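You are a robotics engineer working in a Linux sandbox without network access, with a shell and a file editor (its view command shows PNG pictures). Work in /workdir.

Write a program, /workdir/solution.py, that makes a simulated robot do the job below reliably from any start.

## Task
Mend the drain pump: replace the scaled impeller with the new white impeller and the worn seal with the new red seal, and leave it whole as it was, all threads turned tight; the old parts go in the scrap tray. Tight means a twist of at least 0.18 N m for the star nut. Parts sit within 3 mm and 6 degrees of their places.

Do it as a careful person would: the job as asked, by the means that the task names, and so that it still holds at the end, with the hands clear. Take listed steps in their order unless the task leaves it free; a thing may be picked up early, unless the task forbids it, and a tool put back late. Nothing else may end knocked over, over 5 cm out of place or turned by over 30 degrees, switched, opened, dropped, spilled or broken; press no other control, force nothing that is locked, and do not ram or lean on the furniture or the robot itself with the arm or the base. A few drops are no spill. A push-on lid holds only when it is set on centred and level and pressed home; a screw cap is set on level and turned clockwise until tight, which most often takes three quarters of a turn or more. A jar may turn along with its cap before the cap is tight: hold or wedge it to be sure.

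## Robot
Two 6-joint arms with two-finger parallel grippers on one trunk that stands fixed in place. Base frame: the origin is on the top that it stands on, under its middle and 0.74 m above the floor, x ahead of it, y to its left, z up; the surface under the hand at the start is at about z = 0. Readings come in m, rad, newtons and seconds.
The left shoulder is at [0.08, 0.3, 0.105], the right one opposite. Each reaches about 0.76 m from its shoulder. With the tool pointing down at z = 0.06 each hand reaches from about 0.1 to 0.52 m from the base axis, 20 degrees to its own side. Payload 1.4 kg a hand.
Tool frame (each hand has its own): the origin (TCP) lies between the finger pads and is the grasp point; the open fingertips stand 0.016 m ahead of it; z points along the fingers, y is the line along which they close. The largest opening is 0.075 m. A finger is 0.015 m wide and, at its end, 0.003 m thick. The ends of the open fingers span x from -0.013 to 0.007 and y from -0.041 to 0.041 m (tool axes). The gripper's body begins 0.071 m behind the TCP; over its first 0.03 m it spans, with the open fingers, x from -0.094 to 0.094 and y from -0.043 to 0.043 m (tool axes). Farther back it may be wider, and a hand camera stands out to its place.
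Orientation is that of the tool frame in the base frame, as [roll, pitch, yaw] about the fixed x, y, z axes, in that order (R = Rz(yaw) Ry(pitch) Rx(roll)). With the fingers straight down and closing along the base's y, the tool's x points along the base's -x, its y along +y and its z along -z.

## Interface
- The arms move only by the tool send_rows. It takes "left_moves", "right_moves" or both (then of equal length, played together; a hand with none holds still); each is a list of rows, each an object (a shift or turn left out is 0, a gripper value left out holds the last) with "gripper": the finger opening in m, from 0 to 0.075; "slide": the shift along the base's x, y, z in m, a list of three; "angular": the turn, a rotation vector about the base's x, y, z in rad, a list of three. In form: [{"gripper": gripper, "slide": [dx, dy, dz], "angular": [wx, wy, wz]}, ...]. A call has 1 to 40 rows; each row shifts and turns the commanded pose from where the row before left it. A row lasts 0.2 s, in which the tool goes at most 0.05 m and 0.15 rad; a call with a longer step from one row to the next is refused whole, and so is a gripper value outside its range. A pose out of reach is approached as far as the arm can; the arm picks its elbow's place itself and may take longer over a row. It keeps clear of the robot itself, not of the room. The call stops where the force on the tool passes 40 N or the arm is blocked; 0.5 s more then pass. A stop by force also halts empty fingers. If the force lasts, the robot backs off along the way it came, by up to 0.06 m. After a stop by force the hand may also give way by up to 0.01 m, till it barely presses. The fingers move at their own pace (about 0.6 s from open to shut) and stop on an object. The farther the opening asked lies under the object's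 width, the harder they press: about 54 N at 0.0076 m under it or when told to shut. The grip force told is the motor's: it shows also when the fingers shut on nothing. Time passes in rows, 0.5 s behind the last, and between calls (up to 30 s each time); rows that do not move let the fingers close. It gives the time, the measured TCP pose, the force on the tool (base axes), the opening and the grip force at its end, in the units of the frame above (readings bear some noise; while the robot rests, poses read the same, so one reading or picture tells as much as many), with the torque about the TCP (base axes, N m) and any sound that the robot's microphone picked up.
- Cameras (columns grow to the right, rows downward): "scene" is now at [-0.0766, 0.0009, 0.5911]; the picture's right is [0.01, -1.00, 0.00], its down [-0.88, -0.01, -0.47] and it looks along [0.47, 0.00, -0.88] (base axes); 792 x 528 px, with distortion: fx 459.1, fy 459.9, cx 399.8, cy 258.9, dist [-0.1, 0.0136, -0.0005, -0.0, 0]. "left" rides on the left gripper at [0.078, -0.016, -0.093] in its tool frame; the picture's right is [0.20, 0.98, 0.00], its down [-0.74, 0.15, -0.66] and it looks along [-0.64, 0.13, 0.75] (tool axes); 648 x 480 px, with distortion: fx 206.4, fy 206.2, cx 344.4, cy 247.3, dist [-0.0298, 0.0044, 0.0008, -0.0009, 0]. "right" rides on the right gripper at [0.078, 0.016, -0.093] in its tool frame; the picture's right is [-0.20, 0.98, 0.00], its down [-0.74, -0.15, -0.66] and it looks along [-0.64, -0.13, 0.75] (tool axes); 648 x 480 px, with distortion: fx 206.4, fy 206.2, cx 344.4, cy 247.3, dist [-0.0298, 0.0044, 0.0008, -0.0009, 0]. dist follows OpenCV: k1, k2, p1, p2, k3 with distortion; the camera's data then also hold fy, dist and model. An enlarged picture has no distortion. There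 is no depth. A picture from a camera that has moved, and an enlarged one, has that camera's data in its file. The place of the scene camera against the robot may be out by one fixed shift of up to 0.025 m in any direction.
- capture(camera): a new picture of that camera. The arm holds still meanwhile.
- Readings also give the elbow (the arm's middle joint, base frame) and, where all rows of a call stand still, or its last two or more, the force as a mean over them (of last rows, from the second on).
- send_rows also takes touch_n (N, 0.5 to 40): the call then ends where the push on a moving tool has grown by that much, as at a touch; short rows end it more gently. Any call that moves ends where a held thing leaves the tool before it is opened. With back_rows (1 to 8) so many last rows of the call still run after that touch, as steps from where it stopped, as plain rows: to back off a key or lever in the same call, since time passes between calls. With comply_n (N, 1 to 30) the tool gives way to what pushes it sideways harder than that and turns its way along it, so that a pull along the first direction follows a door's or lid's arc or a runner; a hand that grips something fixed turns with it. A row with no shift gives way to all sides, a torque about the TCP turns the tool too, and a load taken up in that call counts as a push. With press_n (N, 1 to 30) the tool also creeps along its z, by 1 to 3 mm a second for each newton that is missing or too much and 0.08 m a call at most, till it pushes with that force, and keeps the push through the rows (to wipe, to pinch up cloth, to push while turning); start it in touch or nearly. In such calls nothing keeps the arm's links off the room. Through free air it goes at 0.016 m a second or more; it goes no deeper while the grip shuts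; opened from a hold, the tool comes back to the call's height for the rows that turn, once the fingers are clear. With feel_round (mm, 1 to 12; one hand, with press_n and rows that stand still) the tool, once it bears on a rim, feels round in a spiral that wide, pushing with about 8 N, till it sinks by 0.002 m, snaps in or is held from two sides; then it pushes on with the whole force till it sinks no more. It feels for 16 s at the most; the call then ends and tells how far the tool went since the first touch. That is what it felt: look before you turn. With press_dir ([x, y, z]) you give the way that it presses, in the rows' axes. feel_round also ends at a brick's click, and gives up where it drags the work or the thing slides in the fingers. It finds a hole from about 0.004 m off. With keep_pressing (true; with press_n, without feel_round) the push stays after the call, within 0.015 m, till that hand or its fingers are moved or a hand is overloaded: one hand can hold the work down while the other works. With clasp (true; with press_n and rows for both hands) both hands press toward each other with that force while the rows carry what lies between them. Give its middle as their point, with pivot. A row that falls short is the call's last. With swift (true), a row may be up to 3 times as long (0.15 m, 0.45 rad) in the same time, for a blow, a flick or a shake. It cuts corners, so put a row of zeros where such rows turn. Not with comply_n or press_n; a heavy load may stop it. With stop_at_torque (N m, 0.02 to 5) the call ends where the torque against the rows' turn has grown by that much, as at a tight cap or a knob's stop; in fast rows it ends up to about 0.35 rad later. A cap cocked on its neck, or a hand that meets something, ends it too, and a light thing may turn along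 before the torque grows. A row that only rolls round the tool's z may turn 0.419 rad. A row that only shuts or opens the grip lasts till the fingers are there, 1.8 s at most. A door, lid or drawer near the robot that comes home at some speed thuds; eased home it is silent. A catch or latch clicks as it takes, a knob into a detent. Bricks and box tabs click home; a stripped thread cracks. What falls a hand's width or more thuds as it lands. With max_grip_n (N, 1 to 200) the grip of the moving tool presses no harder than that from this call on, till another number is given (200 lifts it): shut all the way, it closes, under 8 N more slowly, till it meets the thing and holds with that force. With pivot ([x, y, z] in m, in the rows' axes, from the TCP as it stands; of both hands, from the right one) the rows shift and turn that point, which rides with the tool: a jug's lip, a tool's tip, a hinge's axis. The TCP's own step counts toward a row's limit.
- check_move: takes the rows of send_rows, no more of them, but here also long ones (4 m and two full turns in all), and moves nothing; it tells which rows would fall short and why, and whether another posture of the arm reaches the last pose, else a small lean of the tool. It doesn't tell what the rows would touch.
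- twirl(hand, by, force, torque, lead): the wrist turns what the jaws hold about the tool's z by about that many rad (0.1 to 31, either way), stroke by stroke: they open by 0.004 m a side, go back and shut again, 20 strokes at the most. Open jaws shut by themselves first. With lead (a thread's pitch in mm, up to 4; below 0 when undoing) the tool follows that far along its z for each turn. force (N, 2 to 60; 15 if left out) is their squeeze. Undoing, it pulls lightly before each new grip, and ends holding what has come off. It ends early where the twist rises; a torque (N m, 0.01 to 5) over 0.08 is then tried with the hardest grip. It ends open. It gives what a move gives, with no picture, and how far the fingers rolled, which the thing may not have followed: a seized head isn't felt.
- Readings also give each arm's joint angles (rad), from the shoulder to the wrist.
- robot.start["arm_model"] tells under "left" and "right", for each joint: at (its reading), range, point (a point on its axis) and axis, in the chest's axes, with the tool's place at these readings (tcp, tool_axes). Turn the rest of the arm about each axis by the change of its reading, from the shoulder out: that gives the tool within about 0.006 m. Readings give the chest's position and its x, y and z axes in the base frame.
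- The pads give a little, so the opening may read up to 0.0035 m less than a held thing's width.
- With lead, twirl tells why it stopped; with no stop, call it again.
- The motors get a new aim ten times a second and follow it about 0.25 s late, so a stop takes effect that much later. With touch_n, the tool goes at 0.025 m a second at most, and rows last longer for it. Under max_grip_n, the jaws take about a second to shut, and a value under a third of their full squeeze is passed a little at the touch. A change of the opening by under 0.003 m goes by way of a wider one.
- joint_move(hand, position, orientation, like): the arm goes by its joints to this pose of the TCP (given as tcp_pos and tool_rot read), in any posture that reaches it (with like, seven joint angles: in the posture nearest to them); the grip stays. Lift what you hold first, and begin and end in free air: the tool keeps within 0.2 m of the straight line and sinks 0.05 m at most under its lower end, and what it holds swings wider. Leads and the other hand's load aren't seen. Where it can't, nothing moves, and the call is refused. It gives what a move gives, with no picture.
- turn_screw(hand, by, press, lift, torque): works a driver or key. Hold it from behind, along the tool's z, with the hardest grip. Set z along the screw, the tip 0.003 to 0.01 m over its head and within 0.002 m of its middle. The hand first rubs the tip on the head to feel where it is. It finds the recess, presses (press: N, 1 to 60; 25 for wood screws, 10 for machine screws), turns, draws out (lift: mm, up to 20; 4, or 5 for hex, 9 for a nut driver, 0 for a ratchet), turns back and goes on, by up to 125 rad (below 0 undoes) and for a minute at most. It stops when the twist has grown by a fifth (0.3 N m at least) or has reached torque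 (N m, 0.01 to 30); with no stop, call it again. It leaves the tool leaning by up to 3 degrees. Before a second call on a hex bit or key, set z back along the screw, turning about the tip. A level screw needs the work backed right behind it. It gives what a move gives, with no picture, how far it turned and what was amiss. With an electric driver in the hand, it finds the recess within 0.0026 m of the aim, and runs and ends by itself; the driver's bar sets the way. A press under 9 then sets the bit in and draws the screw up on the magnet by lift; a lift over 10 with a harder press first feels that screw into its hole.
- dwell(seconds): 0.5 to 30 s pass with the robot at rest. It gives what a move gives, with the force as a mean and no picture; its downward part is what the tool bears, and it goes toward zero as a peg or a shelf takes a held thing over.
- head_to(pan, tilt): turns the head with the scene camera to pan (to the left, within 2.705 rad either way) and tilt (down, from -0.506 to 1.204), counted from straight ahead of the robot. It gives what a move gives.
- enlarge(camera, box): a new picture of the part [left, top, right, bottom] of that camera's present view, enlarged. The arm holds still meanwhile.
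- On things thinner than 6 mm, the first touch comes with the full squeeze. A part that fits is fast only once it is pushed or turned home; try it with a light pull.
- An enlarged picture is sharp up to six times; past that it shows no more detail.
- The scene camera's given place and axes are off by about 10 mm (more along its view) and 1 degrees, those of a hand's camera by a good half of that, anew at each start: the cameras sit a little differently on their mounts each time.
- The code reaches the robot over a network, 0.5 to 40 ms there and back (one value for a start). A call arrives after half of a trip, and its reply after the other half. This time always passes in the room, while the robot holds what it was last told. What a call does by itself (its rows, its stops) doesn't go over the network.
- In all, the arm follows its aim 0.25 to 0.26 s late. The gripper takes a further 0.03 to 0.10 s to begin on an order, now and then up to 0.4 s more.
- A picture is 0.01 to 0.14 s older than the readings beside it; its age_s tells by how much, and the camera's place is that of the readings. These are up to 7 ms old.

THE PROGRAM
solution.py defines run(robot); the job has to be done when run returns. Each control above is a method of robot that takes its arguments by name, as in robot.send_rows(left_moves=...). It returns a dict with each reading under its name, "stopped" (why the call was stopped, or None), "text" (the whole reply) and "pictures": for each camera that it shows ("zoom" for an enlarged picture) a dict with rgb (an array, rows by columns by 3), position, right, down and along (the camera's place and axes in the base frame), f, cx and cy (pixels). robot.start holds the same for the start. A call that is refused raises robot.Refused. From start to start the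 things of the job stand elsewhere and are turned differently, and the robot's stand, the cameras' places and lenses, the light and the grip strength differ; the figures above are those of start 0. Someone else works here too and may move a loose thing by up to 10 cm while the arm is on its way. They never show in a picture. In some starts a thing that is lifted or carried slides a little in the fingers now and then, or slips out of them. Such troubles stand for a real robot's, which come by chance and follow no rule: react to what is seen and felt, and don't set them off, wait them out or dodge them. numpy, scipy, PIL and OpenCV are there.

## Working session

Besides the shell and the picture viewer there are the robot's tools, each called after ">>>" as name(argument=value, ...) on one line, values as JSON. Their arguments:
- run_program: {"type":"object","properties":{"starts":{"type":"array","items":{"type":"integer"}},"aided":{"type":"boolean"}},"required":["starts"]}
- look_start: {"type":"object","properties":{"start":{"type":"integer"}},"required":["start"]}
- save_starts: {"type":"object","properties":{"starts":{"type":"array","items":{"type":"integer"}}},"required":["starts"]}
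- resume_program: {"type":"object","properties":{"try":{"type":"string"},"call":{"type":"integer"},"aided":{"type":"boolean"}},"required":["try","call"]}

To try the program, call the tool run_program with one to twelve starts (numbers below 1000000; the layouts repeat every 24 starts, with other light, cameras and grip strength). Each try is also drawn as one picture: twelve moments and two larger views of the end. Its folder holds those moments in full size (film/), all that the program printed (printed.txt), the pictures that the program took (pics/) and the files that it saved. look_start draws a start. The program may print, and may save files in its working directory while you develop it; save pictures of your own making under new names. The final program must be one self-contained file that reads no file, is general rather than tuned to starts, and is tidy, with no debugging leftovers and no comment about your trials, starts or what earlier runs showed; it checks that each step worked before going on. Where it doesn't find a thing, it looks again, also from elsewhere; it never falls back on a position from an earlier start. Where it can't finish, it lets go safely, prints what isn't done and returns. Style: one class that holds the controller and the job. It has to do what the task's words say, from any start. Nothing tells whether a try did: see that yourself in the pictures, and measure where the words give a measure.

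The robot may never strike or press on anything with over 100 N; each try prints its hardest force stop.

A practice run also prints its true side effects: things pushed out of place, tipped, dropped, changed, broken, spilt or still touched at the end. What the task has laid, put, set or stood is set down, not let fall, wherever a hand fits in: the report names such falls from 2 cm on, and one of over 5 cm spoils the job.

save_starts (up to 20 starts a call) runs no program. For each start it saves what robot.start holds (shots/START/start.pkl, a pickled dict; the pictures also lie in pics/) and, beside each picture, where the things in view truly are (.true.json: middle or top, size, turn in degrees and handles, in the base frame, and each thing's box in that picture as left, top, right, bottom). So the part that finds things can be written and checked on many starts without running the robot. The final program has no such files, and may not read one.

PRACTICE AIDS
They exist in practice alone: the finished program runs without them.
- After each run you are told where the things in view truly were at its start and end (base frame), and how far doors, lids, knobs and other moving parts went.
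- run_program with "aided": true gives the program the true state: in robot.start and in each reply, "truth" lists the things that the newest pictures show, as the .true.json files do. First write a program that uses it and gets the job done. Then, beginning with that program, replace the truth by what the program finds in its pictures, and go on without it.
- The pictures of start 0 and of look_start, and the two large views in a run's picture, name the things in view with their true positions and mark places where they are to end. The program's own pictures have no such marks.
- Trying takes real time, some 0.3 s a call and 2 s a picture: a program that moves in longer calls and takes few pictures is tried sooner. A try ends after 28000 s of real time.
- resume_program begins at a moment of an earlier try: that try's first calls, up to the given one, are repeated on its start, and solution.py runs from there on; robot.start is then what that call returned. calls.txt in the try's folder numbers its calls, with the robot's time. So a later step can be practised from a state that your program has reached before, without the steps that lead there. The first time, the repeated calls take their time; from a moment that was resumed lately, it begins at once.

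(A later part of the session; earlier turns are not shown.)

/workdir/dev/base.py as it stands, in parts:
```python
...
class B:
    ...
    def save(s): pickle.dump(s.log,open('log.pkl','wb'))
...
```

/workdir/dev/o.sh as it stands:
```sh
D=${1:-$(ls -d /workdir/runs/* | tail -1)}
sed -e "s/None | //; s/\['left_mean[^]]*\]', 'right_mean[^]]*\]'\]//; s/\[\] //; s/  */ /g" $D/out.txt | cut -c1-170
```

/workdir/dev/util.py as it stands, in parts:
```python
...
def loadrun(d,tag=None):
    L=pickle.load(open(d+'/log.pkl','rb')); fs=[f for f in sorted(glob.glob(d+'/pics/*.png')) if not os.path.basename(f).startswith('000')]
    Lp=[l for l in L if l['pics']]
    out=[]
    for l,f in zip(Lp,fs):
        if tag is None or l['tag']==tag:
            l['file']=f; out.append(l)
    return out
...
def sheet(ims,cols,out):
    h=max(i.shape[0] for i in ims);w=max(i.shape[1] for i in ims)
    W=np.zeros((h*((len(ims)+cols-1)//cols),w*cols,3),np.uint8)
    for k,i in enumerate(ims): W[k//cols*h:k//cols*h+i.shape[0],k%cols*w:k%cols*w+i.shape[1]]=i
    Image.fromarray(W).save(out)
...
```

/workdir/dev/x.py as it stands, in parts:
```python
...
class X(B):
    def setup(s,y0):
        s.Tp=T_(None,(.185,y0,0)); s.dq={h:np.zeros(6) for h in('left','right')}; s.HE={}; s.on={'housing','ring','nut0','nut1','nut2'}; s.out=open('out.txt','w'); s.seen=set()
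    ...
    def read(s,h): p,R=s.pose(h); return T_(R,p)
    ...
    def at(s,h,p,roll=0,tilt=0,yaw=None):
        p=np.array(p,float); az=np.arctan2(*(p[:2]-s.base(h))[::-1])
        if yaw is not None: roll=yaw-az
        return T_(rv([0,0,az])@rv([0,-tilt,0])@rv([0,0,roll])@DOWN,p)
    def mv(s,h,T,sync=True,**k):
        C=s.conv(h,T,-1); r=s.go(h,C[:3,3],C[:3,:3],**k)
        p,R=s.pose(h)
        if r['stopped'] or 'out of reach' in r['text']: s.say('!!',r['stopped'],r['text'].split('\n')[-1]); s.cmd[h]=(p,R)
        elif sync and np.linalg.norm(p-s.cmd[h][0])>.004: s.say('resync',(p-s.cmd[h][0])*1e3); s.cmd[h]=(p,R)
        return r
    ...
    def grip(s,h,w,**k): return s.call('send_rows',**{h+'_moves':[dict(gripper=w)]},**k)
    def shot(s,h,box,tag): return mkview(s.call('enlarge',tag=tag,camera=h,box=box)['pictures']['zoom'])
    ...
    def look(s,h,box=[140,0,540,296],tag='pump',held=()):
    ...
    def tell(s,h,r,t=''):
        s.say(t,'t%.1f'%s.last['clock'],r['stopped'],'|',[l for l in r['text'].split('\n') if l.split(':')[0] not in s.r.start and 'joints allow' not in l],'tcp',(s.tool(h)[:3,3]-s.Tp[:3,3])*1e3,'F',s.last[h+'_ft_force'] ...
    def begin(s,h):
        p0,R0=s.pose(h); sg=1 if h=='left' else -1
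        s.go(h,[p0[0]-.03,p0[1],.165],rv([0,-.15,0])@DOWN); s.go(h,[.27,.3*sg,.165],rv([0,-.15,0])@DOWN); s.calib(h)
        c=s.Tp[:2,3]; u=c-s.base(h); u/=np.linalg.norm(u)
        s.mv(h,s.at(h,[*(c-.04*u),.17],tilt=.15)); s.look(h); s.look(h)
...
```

View /workdir/v/a.png

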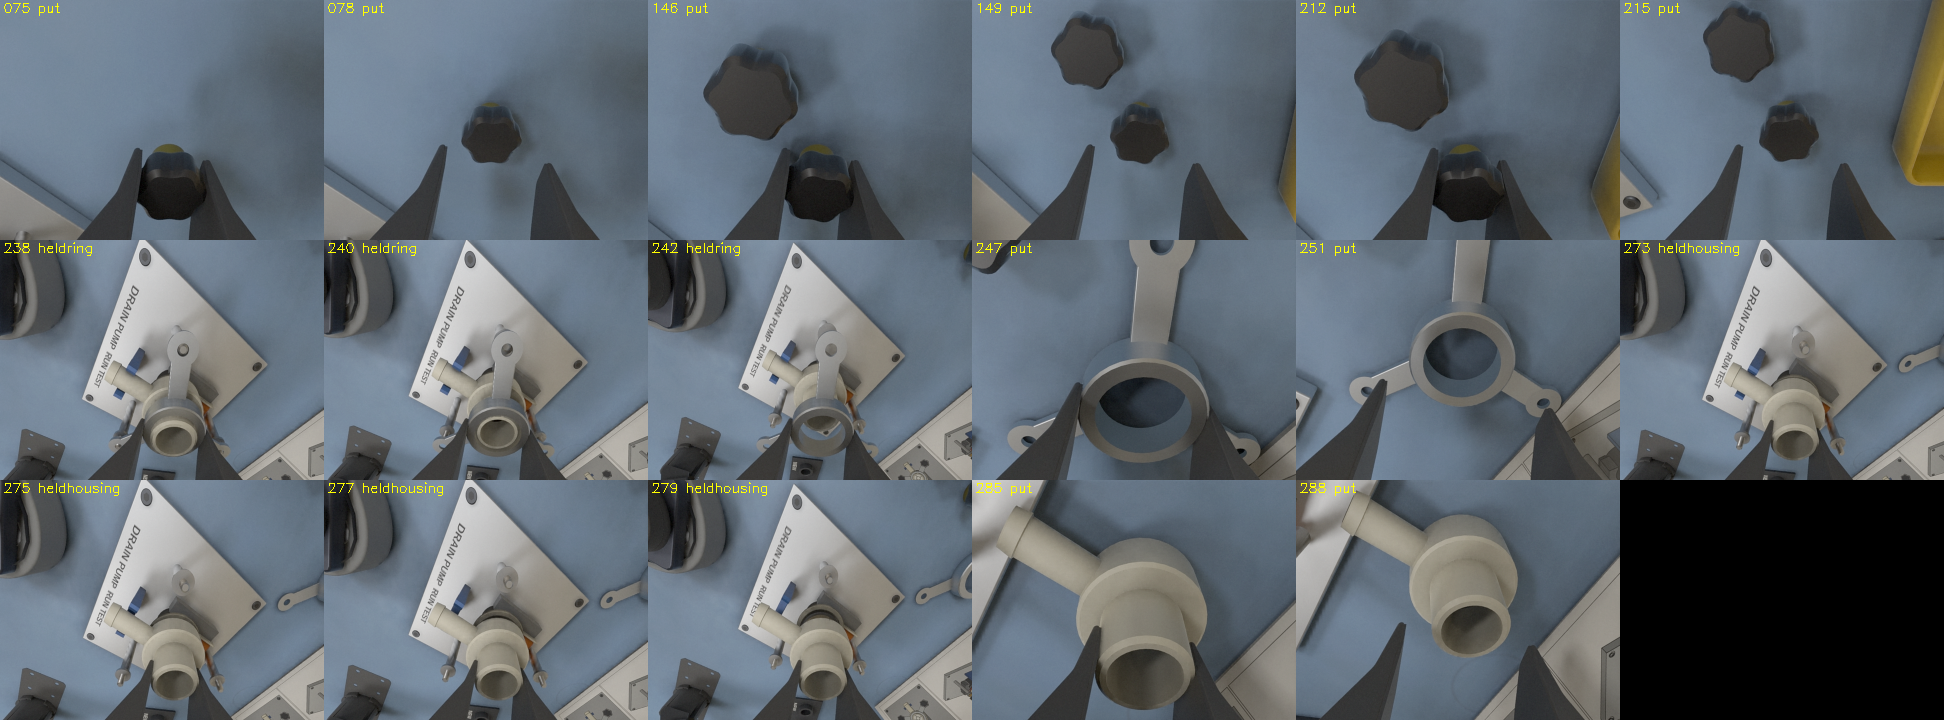

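```bash
cd /workdir; python3 - <<'EOF'
exec(open('/workdir/dev/util.py').read())
L=loadrun('runs/008_start0','open'); H=loadrun('runs/008_start0','housing')
ims=[]
for l in [L[0],L[1],L[3],L[5],H[3],H[5]]:
    im=np.array(Image.open(l['file']).convert('RGB')); ims.append(np.clip(255*(im/255)**.6,0,255).astype(np.uint8))
sheet(ims,3,'v/a.png')
EOF
```

```text
(no output)
```

View /workdir/v/a.png

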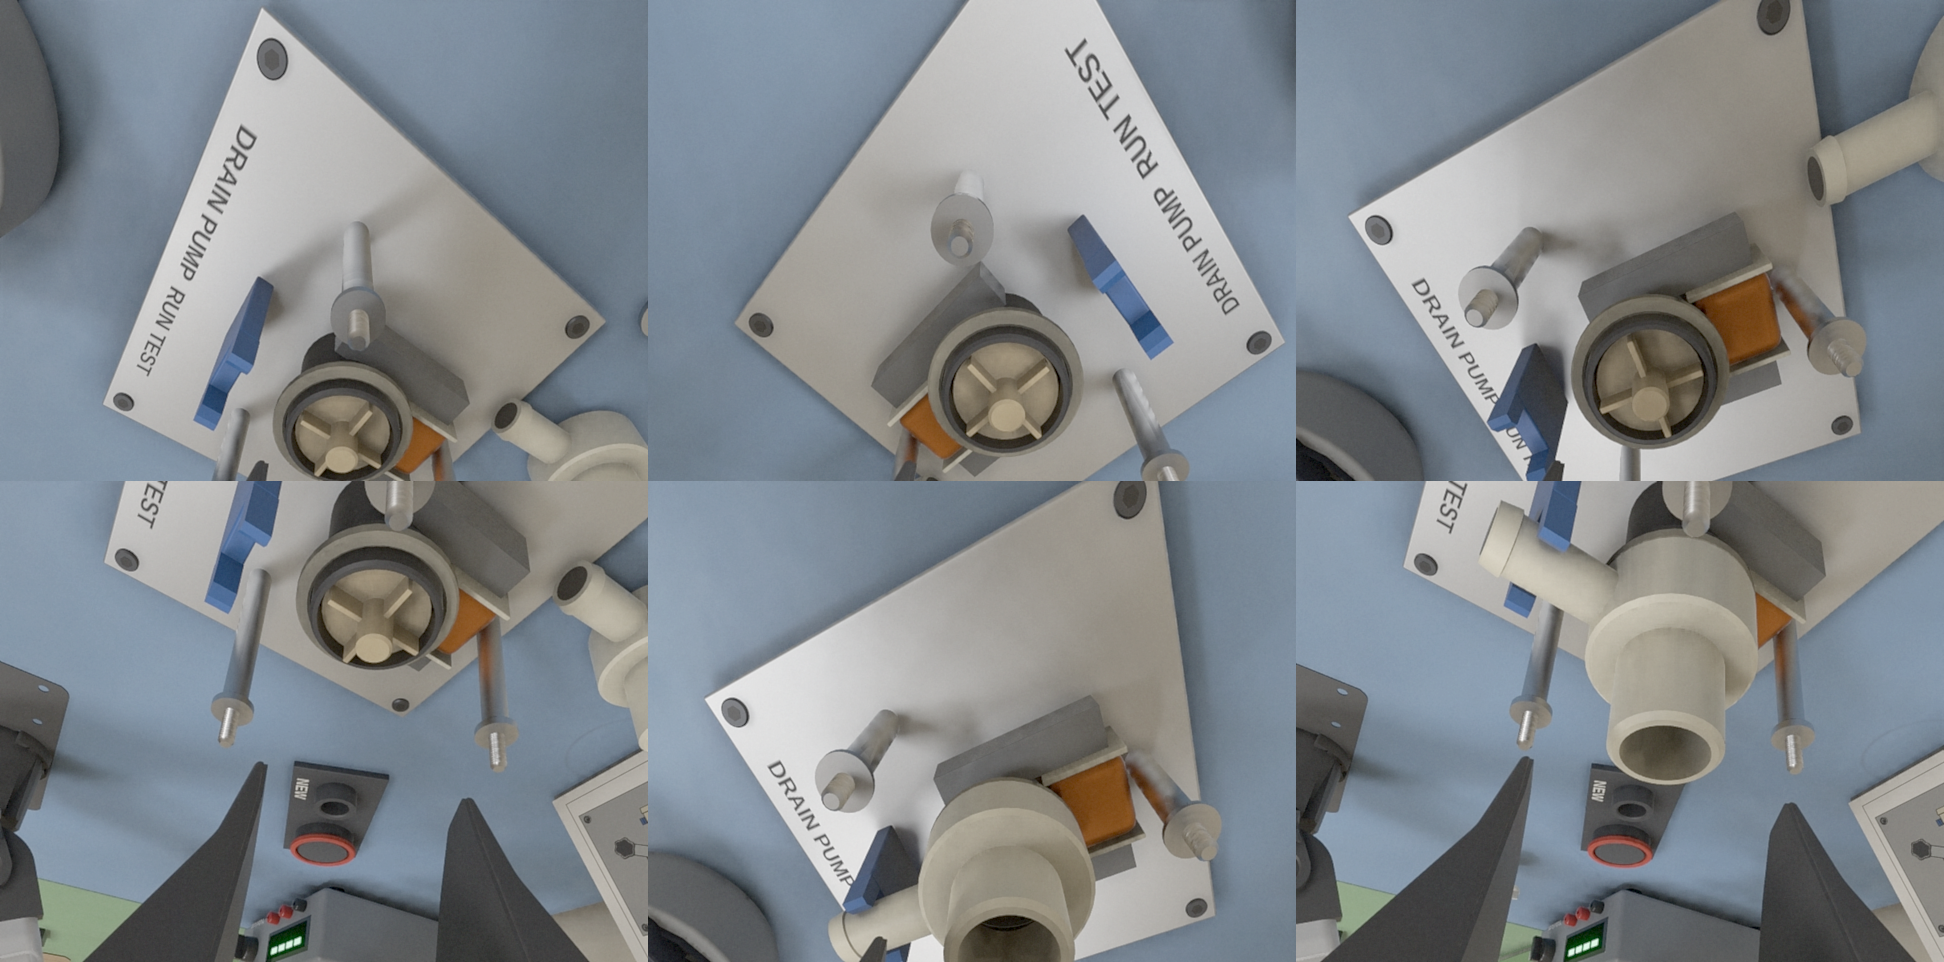

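```bash
cd /workdir; sed -n '251,253p' runs/008_start0/calls.txt; cat >> dev/x.py <<'EOF'
def resume(robot,f):
    d=pickle.load(open(f,'rb')); now=robot.start; print('arm_model' in now,list(now.get('pictures',{})))
    robot.start=d.pop('start'); b=X(robot); b.setup(0); b.__dict__.update(d); b.last={**b.last,**now}
    return b
def _mv(s,h,T,sync=False,**k): return _mv0(s,h,T,sync=sync,**k)
_mv0=X.mv; X.mv=_mv
EOF
cat > dev/e4.py <<'EOF'
def run(robot):
    b=resume(robot,'/workdir/runs/008_start0/housing.pkl'); h='left'
    try:
        c=b.Tp[:3,3]; ZZ=[250,130,450,278]
        def drop(p,z,w):
            b.mv(h,b.at(h,[*p,.16],tilt=.1)); b.mv(h,b.at(h,[*p,z+.015])); b.mv(h,b.at(h,[*p,z-.003]),step=.004)
            b.tell(h,b.last,'down'); b.shot(h,ZZ,'put'); b.grip(h,w); b.mv(h,b.at(h,[*p,z+.04]),step=.01); b.shot(h,ZZ,'put'); b.mv(h,b.at(h,[*p,.16],tilt=.1))
        yaw=np.radians(-60)
        b.mv(h,b.at(h,c+[0,0,.145],yaw=yaw),grip=.068); b.look(h); b.mv(h,b.at(h,c+[0,0,.09],yaw=yaw),step=.01); b.look(h,tag='open')
        b.mv(h,b.at(h,c+[0,0,.0715],yaw=yaw),step=.005); b.look(h,tag='open');b.shot(h,ZZ,'put')
        b.tell(h,b.grip(h,0,max_grip_n=15),'grip seal'); b.look(h,tag='gripseal')
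        for z in(.076,.081,.09,.15):
            b.tell(h,b.mv(h,b.at(h,c+[0,0,z],yaw=yaw),step=.004 if z<.1 else .015),'lift'); b.look(h,tag='heldseal')
        b.mv(h,b.at(h,c+[0,0,.17],tilt=.15)); drop((.262,.30),.02,.068)
        b.tour(h,'noseal')
        b.mv(h,b.at(h,c+[0,0,.145],yaw=yaw),grip=.025); b.look(h); b.mv(h,b.at(h,c+[0,0,.086],yaw=yaw),step=.01); b.look(h,tag='noseal');b.shot(h,ZZ,'put')
        b.tell(h,b.grip(h,0,max_grip_n=25),'grip imp'); b.look(h,tag='gripimp')
        for z in(.091,.096,.105,.115,.13,.15):
            b.tell(h,b.mv(h,b.at(h,c+[0,0,z],yaw=yaw),step=.004),'lift'); b.look(h,tag='heldimp')
        b.mv(h,b.at(h,c+[0,0,.2],tilt=.3));b.mv(h,b.at(h,[.23,.2,.2],tilt=.3)); drop((.275,.36),.064,.025)
        b.tour(h,'bare'); b.keep('bare')
        h='right'; b.begin(h)
        for p,z in (((.315,-.257),.07),((.254,-.384),.1)):
            for roll,tilt,dz in((0,0,0),(1.5,0,0),(-1.5,0,0.02),(0,.5,0.02),(0,0,.05)):
                b.mv(h,b.at(h,[*p,.15],roll,.15)); b.mv(h,b.at(h,[*p,z+dz],roll,tilt)); b.shot(h,[250,100,450,248] if tilt==0 else [250,180,450,328],'spare')
            b.mv(h,b.at(h,[*p,.15],0,.15))
        b.keep('spare')
    finally: b.save()
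EOF
cat dev/kin.py dev/vis.py dev/base.py dev/x.py dev/e4.py > solution.py
```

```text
251 364.1 s enlarge
252 365.2 s send_rows
253 366.9 s send_rows
```

>>> resume_program(try="008_start0", call=252, aided=true)

```text
start 0: the program ran to its end; ended at 495 s after 117 calls; force stops 0; side effects: none; picture: runs/009_start0/film.png
truly, at the start (base frame, m): white impeller middle [0.254, -0.384, 0.027], turned 33.0 degrees; red seal middle [0.315, -0.257, 0.021], turned -66.0 degrees; pump housing middle [0.167, 0.0, 0.091], turned -90.0 degrees; clamp ring middle [0.2, 0.0, 0.097], turned -90.0 degrees; star nut middle [0.243, 0.0, 0.105], turned -90.0 degrees; star nut middle [0.156, 0.05, 0.105], turned -90.0 degrees; star nut middle [0.156, -0.05, 0.105], turned -90.0 degrees; worn seal middle [0.185, 0.0, 0.058], turned -90.0 degrees; scrap top [0.262, 0.326, 0.004], turned -112.0 degrees; scrap tray middle [0.262, 0.326, 0.015], turned -112.0 degrees; spares block middle [0.302, -0.228, 0.011], turned -66.0 degrees; bench meter middle [0.49, -0.46, 0.045], turned -90.0 degrees; second bench meter range knob middle [0.363, -0.521, 0.05], turned to 0.0 degrees (shut 0.0, open 180.0); pump leaflet middle [0.486, 0.123, 0.133], turned -83.0 degrees
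truly, at the end (base frame, m): white impeller middle [0.254, -0.384, 0.027], turned 33.0 degrees; red seal middle [0.315, -0.257, 0.021], turned -66.0 degrees; clamp ring middle [0.333, 0.151, 0.009], turned -90.0 degrees; star nut middle [0.197, 0.178, 0.013], turned -12.0 degrees; star nut middle [0.153, 0.178, 0.013], turned -12.0 degrees; star nut middle [0.242, 0.181, 0.013], turned 17.0 degrees; scaled impeller middle [0.27, 0.352, 0.031], turned -15.0 degrees; worn seal middle [0.26, 0.295, 0.007], turned -30.0 degrees; scrap top [0.262, 0.326, 0.004], turned -112.0 degrees; spares block middle [0.302, -0.228, 0.011], turned -66.0 degrees; second bench meter range knob middle [0.363, -0.521, 0.05], turned to 0.0 degrees (shut 0.0, open 180.0); bench meter middle [0.49, -0.46, 0.045], turned -90.0 degrees; pump leaflet middle [0.486, 0.123, 0.133], turned -83.0 degrees; scrap tray middle [0.262, 0.326, 0.015], turned -112.0 degrees
truly, parts that move: second bench meter range knob turns from 0 (shut) to 180 (open) degrees: 0 at the start, 0 to 0 on the way, 0 at the end
True []
```

```bash
cd /workdir; bash dev/o.sh | grep -v -E '^(pump|ring|housing|open|held|bare|noseal)'; python3 - <<'EOF'
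exec(open('/workdir/dev/util.py').read())
d='runs/009_start0'; print(len(glob.glob(d+'/pics/*.png')),len([l for l in pickle.load(open(d+'/log.pkl','rb')) if l['pics']]))
R=lambda t:loadrun(d,t)
ims=[]
for l in [R('put')[0],R('heldseal')[2],R('put')[3],R('heldimp')[4],R('bare')[1],R('bare')[5],R('spare')[0],R('spare')[3],R('spare')[5],R('spare')[8],R('put')[1],R('put')[4]]:
    im=np.array(Image.open(l['file']).convert('RGB')); ims.append(cv2.resize(np.clip(255*(im/255)**.6,0,255).astype(np.uint8),None,fx=.75,fy=.75,interpolation=cv2.INTER_AREA))
sheet(ims,4,'v/a.png')
EOF
```

```text
grip seal t371.9 tcp [ 0.7 -1.9 74.2] F [0.6, 0.3, 0.1] M [0.01, -0.01, 0.0] w55.8 13.6
gripseal q0.90 tcp [ 0.7 -1.6 73.9] tilt [-0.2 0.2] pred [-0.1 -0.3 0.2] aim [-0.8 2. -2.4] w55.8 F [0.6, 0.3, 0.1]
lift t372.9 tcp [ 0.5 -1.9 76.9] F [-0.6, 0.2, -0.5] M [-0.02, -0.02, -0.02] w55.8 13.0
lift t373.9 tcp [ 0.8 -2. 80.6] F [0.9, 0.3, -0.5] M [-0.01, 0.03, 0.04] w55.8 12.8
lift t375.1 tcp [ 1. -2. 88.1] F [0.3, 0.3, -1.1] M [-0.02, 0.0, -0.03] w55.8 13.0
lift t376.7 tcp [ 1.4 -2.4 150.6] F [-0.7, 1.7, -1.0] M [-0.06, 0.0, -0.01] w55.8 13.3
down t383.4 tcp [ 77.9 296.9 21.1] F [1.4, 0.5, 1.4] M [0.06, -0.02, -0.01] w55.8 13.5
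grip imp t410.7 tcp [-1.3 -1.9 87. ] F [-0.9, 1.6, 0.5] M [-0.07, 0.0, -0.02] w11.3 24.9
gripimp q0.86 tcp [ 0.5 -2.4 86.8] tilt [-0.2 0.4] pred [-1.9 0.5 0.1] aim [ 0.7 2.2 -1. ] w11.3 F [-0.9, 1.6, 0.5]
lift t411.7 tcp [-0.7 -2.6 90.1] F [0.0, 2.6, -1.9] M [0.01, -0.03, -0.02] w11.3 25.0
lift t412.6 tcp [-0.1 -2.7 94.1] F [0.6, 1.2, -0.8] M [-0.03, 0.0, -0.03] w11.3 25.6
lift t413.8 tcp [ 0.3 -3. 102.1] F [0.5, 1.1, -1.1] M [0.03, -0.02, -0.02] w11.3 25.2
lift t415.0 tcp [ 0.8 -2.9 111.4] F [-0.5, 0.4, -1.0] M [-0.02, -0.01, 0.04] w11.3 24.7
lift t416.4 tcp [ 1. -4.4 129.2] F [-0.2, 0.4, -1.2] M [0.03, 0.0, 0.0] w11.3 25.0
lift t418.2 tcp [ -0. -3.9 148.9] F [0.3, 0.5, -1.2] M [-0.02, -0.02, 0.02] w11.3 25.1
down t425.8 tcp [ 88.9 356.2 63.6] F [0.7, -0.5, 4.0] M [0.03, 0.03, 0.0] w11.3 25.3
KEEP bare 79 448.4
handeye 0.9411764705882353
!! None head pan, tilt: [0.01, 1.08]
KEEP spare 117 494.9
48 48
```

View /workdir/v/a.png

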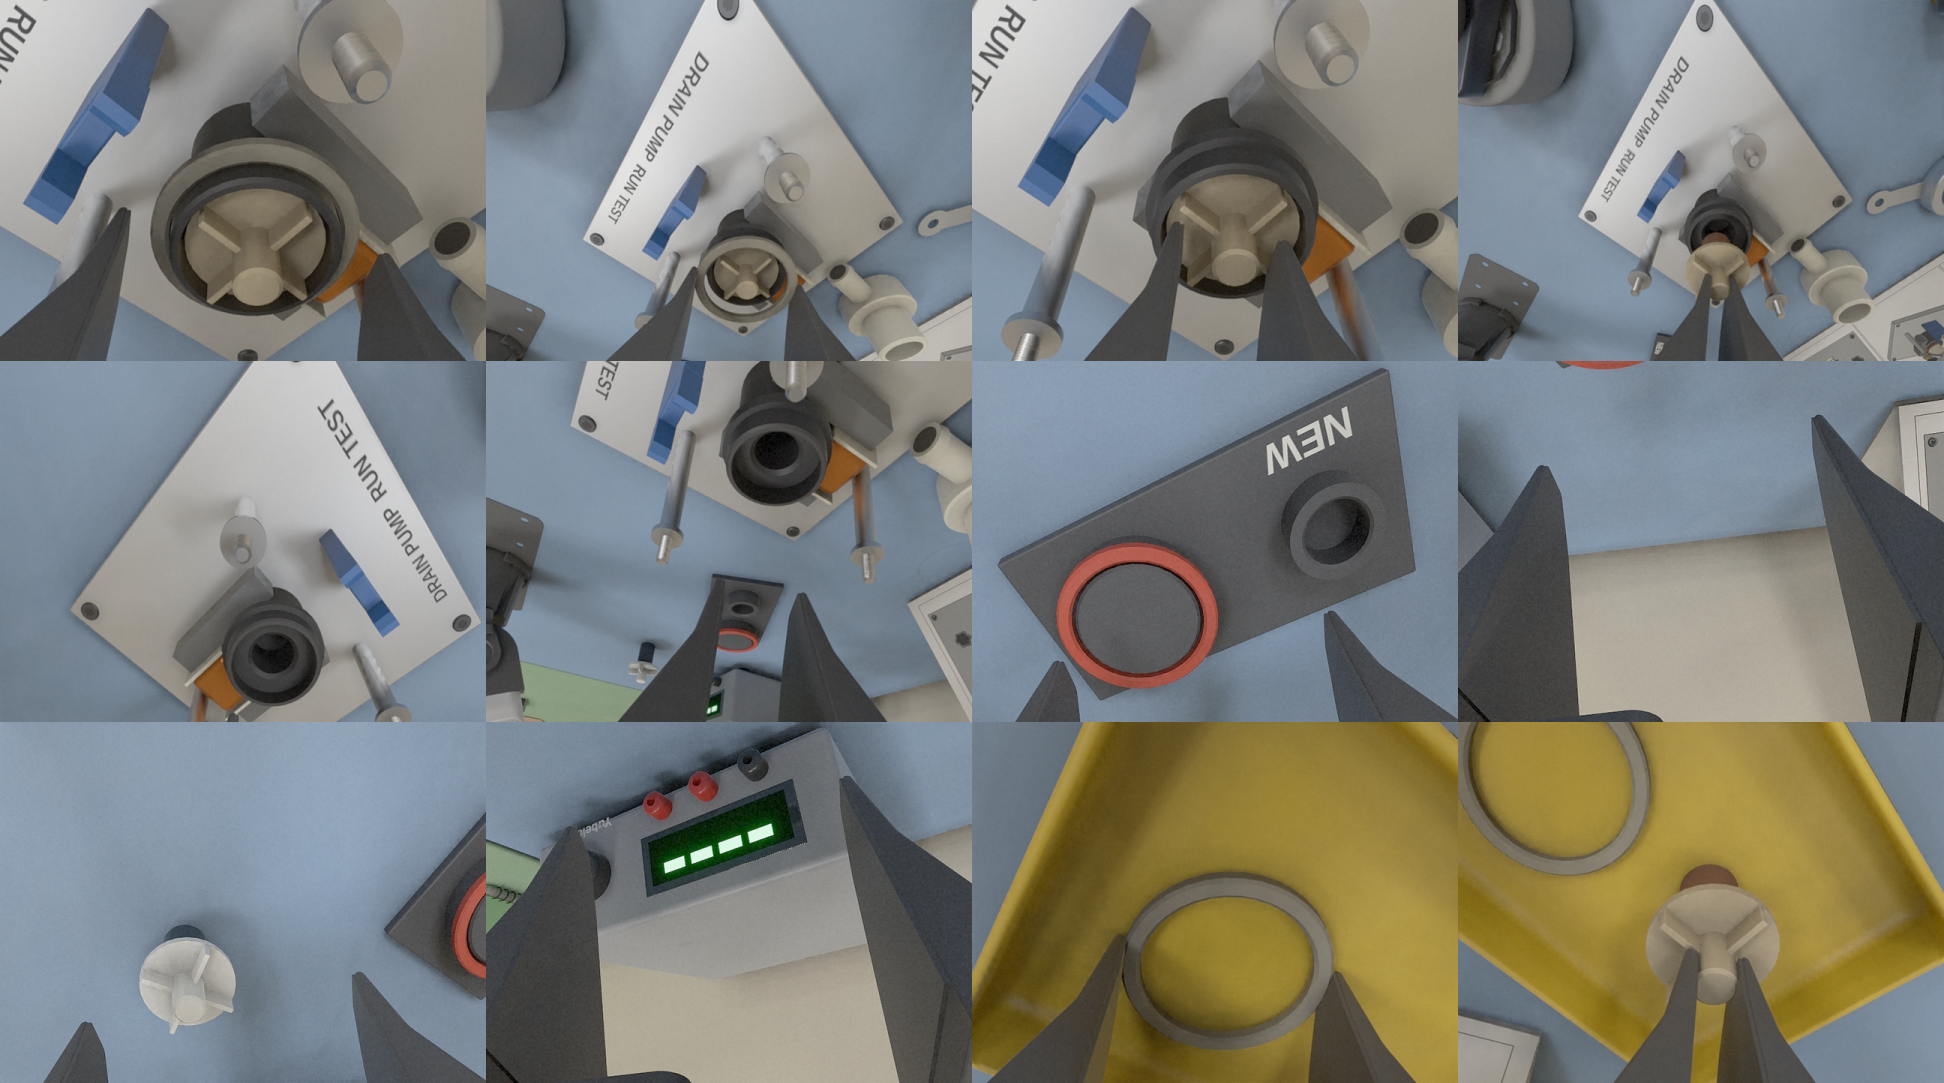

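```bash
cd /workdir; ls . dev runs; wc -l dev/*.py; cat dev/kin.py dev/vis.py
```

```text
.:
dev
pics
runs
shots
solution.py
start0
v

dev:
base.py
e1.py
e2.py
e3.py
e4.py
k1.py
kin.py
m1.py
m2.py
m3.py
m4.py
m5.py
mont.py
o.sh
sh.py
util.py
vis.py
x.py

runs:
003_start16
004_start0
005_start0
005_start1
005_start16
005_start2
006_start0
007_start0
008_start0
009_start0
   24 dev/base.py
   30 dev/e1.py
   24 dev/e2.py
   49 dev/e3.py
   28 dev/e4.py
   13 dev/k1.py
   33 dev/kin.py
   40 dev/m1.py
   11 dev/m2.py
   34 dev/m3.py
   53 dev/m4.py
   40 dev/m5.py
   10 dev/mont.py
   11 dev/sh.py
   61 dev/util.py
  156 dev/vis.py
  103 dev/x.py
  720 total
import numpy as np
from scipy.spatial.transform import Rotation as Rot
def rv(v): return Rot.from_rotvec(v).as_matrix()
def logr(R): return Rot.from_matrix(R).as_rotvec()
def rpy(a): return Rot.from_euler('xyz',a).as_matrix()
DOWN=np.diag([-1.,1,-1])
class Kin:
    def __init__(s,start,side):
        m=start['arm_model'][side]; idx=[0,1,3,4,5,6]
        c=np.array(start['chest position'])
        s.at=np.array(m['at'])[idx]; s.rng=np.array(m['range'])[idx]
        s.pt=np.array(m['point'])[idx]+c; s.ax=np.array(m['axis'])[idx]; s.ax/=np.linalg.norm(s.ax,axis=1)[:,None]
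        s.p0=np.array(m['tcp'])+c
        u,_,v=np.linalg.svd(np.array(m['tool_axes']).T); s.R0=u@v
    def fk(s,q,jac=False):
        R=np.eye(3); t=np.zeros(3); A=[];P=[]
        for i in range(6):
            A.append(R@s.ax[i]); P.append(R@s.pt[i]+t)
            Ri=rv(s.ax[i]*(q[i]-s.at[i])); t=t+R@(s.pt[i]-Ri@s.pt[i]); R=R@Ri
        p=R@s.p0+t; Rt=R@s.R0
        if not jac: return p,Rt
        A=np.array(A);P=np.array(P)
        return p,Rt,np.vstack([np.cross(A,p-P).T,A.T])
    def ik(s,p,R,q0=None,n=40):
        q=np.array(s.at if q0 is None else q0,float)
        for _ in range(n):
            pp,RR,J=s.fk(q,True); e=np.r_[p-pp,logr(R@RR.T)]
            if np.abs(e).max()<1e-6: break
            W=np.array([1,1,1,.2,.2,.2]); Jw=J*W[:,None]
            dq=np.linalg.solve(Jw.T@Jw+1e-5*np.eye(6),Jw.T@(e*W))
            q=q+dq/max(1,np.abs(dq).max()/.4)
        return q,np.abs(e).max()
    def margin(s,q): return np.minimum(q-s.rng[:,0],s.rng[:,1]-q).min()
import cv2
def T_(R=None,p=(0,0,0)):
    T=np.eye(4); T[:3,3]=p
    if R is not None: T[:3,:3]=R
    return T
def inv(T): return T_(T[:3,:3].T,-T[:3,:3].T@T[:3,3])
def app(T,P): return np.asarray(P)@T[:3,:3].T+T[:3,3]
def ortho(R):
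    u,_,v=np.linalg.svd(R); return u@v
def mkview(pic):
    rgb=pic['rgb'].astype(np.float32)
    return dict(rgb=rgb,img=np.sqrt(rgb+4)*16,f=float(pic['f']),c=np.array([pic['cx'],pic['cy']],float),
        T=T_(ortho(np.column_stack([pic['right'],pic['down'],pic['along']])),pic['position']),cache={})
def proj(v,Pc): return Pc[...,:2]/np.maximum(Pc[...,2:],1e-3)*v['f']+v['c']
def grads(v,s):
    if s not in v['cache']:
        g=cv2.GaussianBlur(v['img'],(0,0),s)
        v['cache'][s]=(cv2.Sobel(g,cv2.CV_32F,1,0)/8,cv2.Sobel(g,cv2.CV_32F,0,1)/8)
    return v['cache'][s]
def samp(im,uv):
    sh=uv.shape[:-1]; m=uv.reshape(sh[0],-1,2).astype(np.float32)
    return cv2.remap(im,m[...,0],m[...,1],cv2.INTER_LINEAR,borderMode=cv2.BORDER_CONSTANT).reshape(*sh,-1)
def edge_points(edges,eye):
    """edges in mm; eye in m (part frame)"""
    P=[];D=[];I=[]
    e=eye*1e3
    for i,(kind,n,*a) in enumerate(edges):
        if kind=='circle':
            x,y,z,r=a; t=(np.arange(n)+.5)*2*np.pi/n; c,s=np.cos(t),np.sin(t)
            p=np.c_[x+r*c,y+r*s,z+0*t]; d=np.c_[-s,c,0*t]
        elif kind in('near','far'):
            x,y,z,r=a; dx,dy=e[0]-x,e[1]-y; h=np.arccos(min(1,r/np.hypot(dx,dy))); u=(np.arange(n)+.5)/n*2-1
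            t=np.arctan2(dy,dx)+(u*h if kind=='near' else np.pi+u*(np.pi-h)); c,s=np.cos(t),np.sin(t)
            p=np.c_[x+r*c,y+r*s,z+0*t]; d=np.c_[-s,c,0*t]
        elif kind=='line':
            p0,p1=np.array(a[0],float),np.array(a[1],float); t=(np.arange(n)+.5)[:,None]/n
            p=p0+t*(p1-p0); d=np.tile((p1-p0)/np.linalg.norm(p1-p0),(n,1))
        elif kind=='limb':
            x,y,z0,z1,r=a; dx,dy=e[0]-x,e[1]-y
            t=np.arctan2(dy,dx)+np.repeat([1,-1],n)*np.arccos(min(1,r/np.hypot(dx,dy)))
            p=np.c_[x+r*np.cos(t),y+r*np.sin(t),np.tile(z0+(np.arange(n)+.5)/n*(z1-z0),2)]; d=np.c_[0*t,0*t,np.repeat([1,-1],n)]
        elif kind=='loop':
            p=np.array(a[0],float); d=np.roll(p,-1,0)-np.roll(p,1,0); d/=np.linalg.norm(d,axis=1)[:,None]
        P.append(p);D.append(d);I.append(np.full(len(p),i))
    return np.vstack(P)*1e-3,np.vstack(D),np.concatenate(I)
def slab(o,d,lo,hi):
    d=np.where(np.abs(d)<1e-9,1e-9,d); a,b=(lo-o)/d,(hi-o)/d
    return np.minimum(a,b),np.maximum(a,b)
def disc(o,d,r):
    a=(d*d).sum(1)+1e-12; b=(o*d).sum(1); q=b*b-a*((o*o).sum(1)-r*r); s=np.sqrt(np.maximum(q,0))
    return np.where(q>0,(-b-s)/a,9e9),np.where(q>0,(-b+s)/a,9e9)
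def hidden(P,eye,solids,skin=.25):
    o=P*1e3; d=eye*1e3-o; out=np.zeros(len(P),bool)
    for kind,*a in solids:
        if kind=='tube':
            x,y,z0,z1,ri,ro=a
            t0,t1=slab(o[:,2],d[:,2],z0+skin,z1-skin); c0,c1=disc(o[:,:2]-(x,y),d[:,:2],ro-skin)
            t0=np.maximum(np.maximum(t0,c0),0); t1=np.minimum(np.minimum(t1,c1),1); hit=t1>t0
            if ri>0:
                i0,i1=disc(o[:,:2]-(x,y),d[:,:2],ri+skin); hit&=(t0<i0)|(t1>i1)
        elif kind=='box':
            lo,hi,yaw=a; R=rv([0,0,yaw]); t0,t1=slab(o@R,d@R,np.array(lo)+skin,np.array(hi)-skin)
            hit=np.minimum(t1.min(1),1)>np.maximum(t0.max(1),0)
        elif kind=='hull':
            eq=a[0]; den=d@eq[:,:3].T; num=-(o@eq[:,:3].T+eq[:,3]+skin); t=num/np.where(np.abs(den)<1e-9,1e-9,den)
            hit=np.minimum(np.where(den>=0,t,9).min(1),1)>np.maximum(np.where(den<0,t,-9).max(1),0)
        out|=hit
    return out
def visible(v,model,M,others=()):
    """M: part->camera. others: (solids, to-camera pose)"""
    eye=inv(M)[:3,3]; P,D,I=edge_points(model['edges'],eye)
    Pc=app(M,P); uv=proj(v,Pc); h,w=v['img'].shape[:2]
    ok=(Pc[:,2]>.02)&(uv[:,0]>3)&(uv[:,0]<w-4)&(uv[:,1]>3)&(uv[:,1]<h-4)&~hidden(P,eye,model['solids'])
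    for solids,N in others:
        Ni=inv(N); ok&=~hidden(app(Ni,Pc),Ni[:3,3],solids,-.7)
    return P,D,I,ok
def normals(v,M,P,D):
    uv=proj(v,app(M,P)); t=proj(v,app(M,P+D*1e-4))-uv; t/=np.linalg.norm(t,axis=1)[:,None]+1e-12
    return uv,np.c_[-t[:,1],t[:,0]]
def strength(v,uv,n,s):
    gx,gy=grads(v,s); gx,gy=samp(gx,uv),samp(gy,uv); nx,ny=n[:,0].reshape(-1,*[1]*(uv.ndim-1)),n[:,1].reshape(-1,*[1]*(uv.ndim-1))
    a=np.linalg.norm(gx*nx+gy*ny,axis=-1); b=np.linalg.norm(gy*nx-gx*ny,axis=-1)
    return a,b
def seek(v,uv,n,reach,s=1.0,floor=1.5):
    k=np.arange(-np.ceil(reach)-1,np.ceil(reach)+1.1,.5)
    a,b=strength(v,uv[:,None]+k[None,:,None]*n[:,None],n,s)
    m=a[:,1:-1]; pk=(m>=a[:,:-2])&(m>a[:,2:])&(m>floor/s)&(m>2*b[:,1:-1])
    sc=np.where(pk,np.sqrt(m)*np.exp(-(k[1:-1]/reach)**2*1.5),0); j=sc.argmax(1)+1; r=np.arange(len(j))
    y0,y1,y2=a[r,j-1],a[r,j],a[r,j+1]
    off=k[j]+.25*(y0-y2)/np.minimum(y0-2*y1+y2,-1e-6)
    found=sc.max(1)>0
    return np.where(found,off,0),np.where(found,y1*s/(y1*s+4),0)
def twist(x): return T_(rv(x[3:]),x[:3])
def refine(v,model,M,others=(),sig=(.02,.02,.02,.1,.1,.1),reaches=(6,4,3,2,2),M0=None):
    M0=M if M0 is None else M0; W0=np.diag(1/np.array(sig)**2)
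    for reach in reaches:
        P,D,I,ok=visible(v,model,M,others); P,D=P[ok],D[ok]
        if len(P)<8: return M,0,None
        uv,n=normals(v,M,P,D); off,w=seek(v,uv,n,reach,1.0 if reach<5 else 1.5); q=uv+n*off[:,None]
        for _ in range(3):
            Pc=app(M,P); r=((q-proj(v,Pc))*n).sum(1)
            g=v['f']/Pc[:,2:]*np.c_[n,-(n*Pc[:,:2]).sum(1)/Pc[:,2]]@M[:3,:3]
            J=np.c_[g,np.cross(P,g)]; ww=w/(1+(r/(.3*reach))**2)**2
            E=inv(M0)@M; x0=np.r_[E[:3,3],logr(E[:3,:3])]
            H=J.T@(J*ww[:,None])
            M=M@twist(np.linalg.solve(H+W0,J.T@(ww*r)-W0@x0))
    return M,float(np.mean((w>0)&(np.abs(r)<1.2))),H
def slide(v,model,M,others=(),span=40,rolls=(0,),scales=(1,),step=2,s=2.):
    P,D,I,ok=visible(v,model,M,others); P,D=P[ok],D[ok]
    if len(P)>300:
        j=np.linspace(0,len(P)-1,300).astype(int);P,D=P[j],D[j]
    c=app(M,P).mean(0); u=c/np.linalg.norm(c)
    k=np.arange(-span,span+.1,step); G=np.stack(np.meshgrid(k,k),-1).reshape(-1,2); best=(-1,)
    for a in rolls:
      for sc in scales:
        M1=T_(None,c*(sc-1))@T_(rv(u*a))@M; uv,n=normals(v,M1,P,D)
        e,b=strength(v,uv[:,None]+G[None],n,s); e=np.maximum(e-1.5*b,0); S=(e/(e+2)).mean(0); j=S.argmax()
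        if S[j]>best[0]: best=(S[j],M1,G[j])
    S,M1,g=best
    u2=np.r_[(proj(v,c)+g-v['c'])/v['f'],1]; u2/=np.linalg.norm(u2)
    return T_(rv(np.cross(u,u2)))@M1,S

def search(v,model,M,others,moves,span,step,s=2.,keep=3):
    """moves: list of part-frame twists tried; each is slid over the picture"""
    P,D,I,ok=visible(v,model,M,others); P,D=P[ok],D[ok]
    if len(P)<8: return []
    j=np.linspace(0,len(P)-1,min(len(P),200)).astype(int);P,D=P[j],D[j]
    k=np.arange(-span,span+.1,step); G=np.stack(np.meshgrid(k,k),-1).reshape(-1,2); out=[]
    for x in moves:
        M1=M@twist(np.array(x,float)); uv,n=normals(v,M1,P,D)
        e,b=strength(v,uv[:,None]+G[None],n,s); e=np.maximum(e-1.5*b,0); S=(e/(e+2)).mean(0); j=S.argmax()
        c=app(M1,P).mean(0); u2=np.r_[(proj(v,c)+G[j]-v['c'])/v['f'],1]; u2*=np.linalg.norm(c)/np.linalg.norm(u2)
        out.append((S[j],T_(None,u2-c)@M1))
    return [m for _,m in sorted(out,key=lambda o:-o[0])[:keep]]
FV=np.array([[7.2,2.5,15.5],[7.4,7.4,-12.0],[6.6,-0.1,15.0],[-3.8,0.1,15.3],[-16.8,0.1,0.8],[-52.1,2.6,-38.0],[7.55,22.0,-47.3],[-9,0.1,9.5],[7.3,22.8,-48.7],[6.3,24.0,-70.1]])
FSEG=[(-1,0,1,14),(1,0,1,14),(-1,0,2,2),(1,0,2,2),(1,2,3,5),(1,3,4,10),(1,4,5,14),(-1,7,4,6),(-1,4,5,14),(-1,1,6,14),(1,1,8,14),(1,8,9,10)]
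def finger_model(w,h):
    m=1 if h=='left' else -1
    return dict(edges=[('line',n,*[(FV[k]+[0,w/2,0])*[1,s*m,1] for k in(i,j)]) for s,i,j,n in FSEG],solids=[])
from scipy.spatial import ConvexHull
def finger_solids(w):
    S=[]
    for s in (1,-1):
        for V in ([(7.2,0,15.5),(7.2,2.5,15.5),(-4,0,15.5),(-4,2.5,15.5),(7.4,0,-12),(7.4,7.4,-12),(-29,0,-12),(-29,7.4,-12)],
                  [(7.4,0,-12),(7.4,7.4,-12),(-29,0,-12),(-29,7.4,-12),(7.5,0,-70),(7.5,30,-70),(-80,0,-70),(-80,30,-70)]):
            S.append(('hull',ConvexHull((np.array(V)+[0,w/2,0])*[1,s,1]).equations))
    return S
def hand_eye(v,M0,w,h):
    m=finger_model(w,h); P,D,I,ok=visible(v,m,M0); _,n=normals(v,M0,P,D)
    k=np.arange(-.015,.0151,.0015); G=np.stack(np.meshgrid(k,k,k),-1).reshape(-1,3)
    a,b=strength(v,proj(v,app(M0,P[:,None]+G[None])),n,3.); a=np.maximum(a-1.5*b,0); S=(a/(a+1.5)).mean(0)
    best=None
    for j in np.argsort(-S)[:4]:
        M,q,_=refine(v,m,M0@T_(None,G[j]),sig=(.01,)*3+(.005,)*3,reaches=(6,4,3,2,2))
        if best is None or q>best[1]: best=(M,q)
    return best
```

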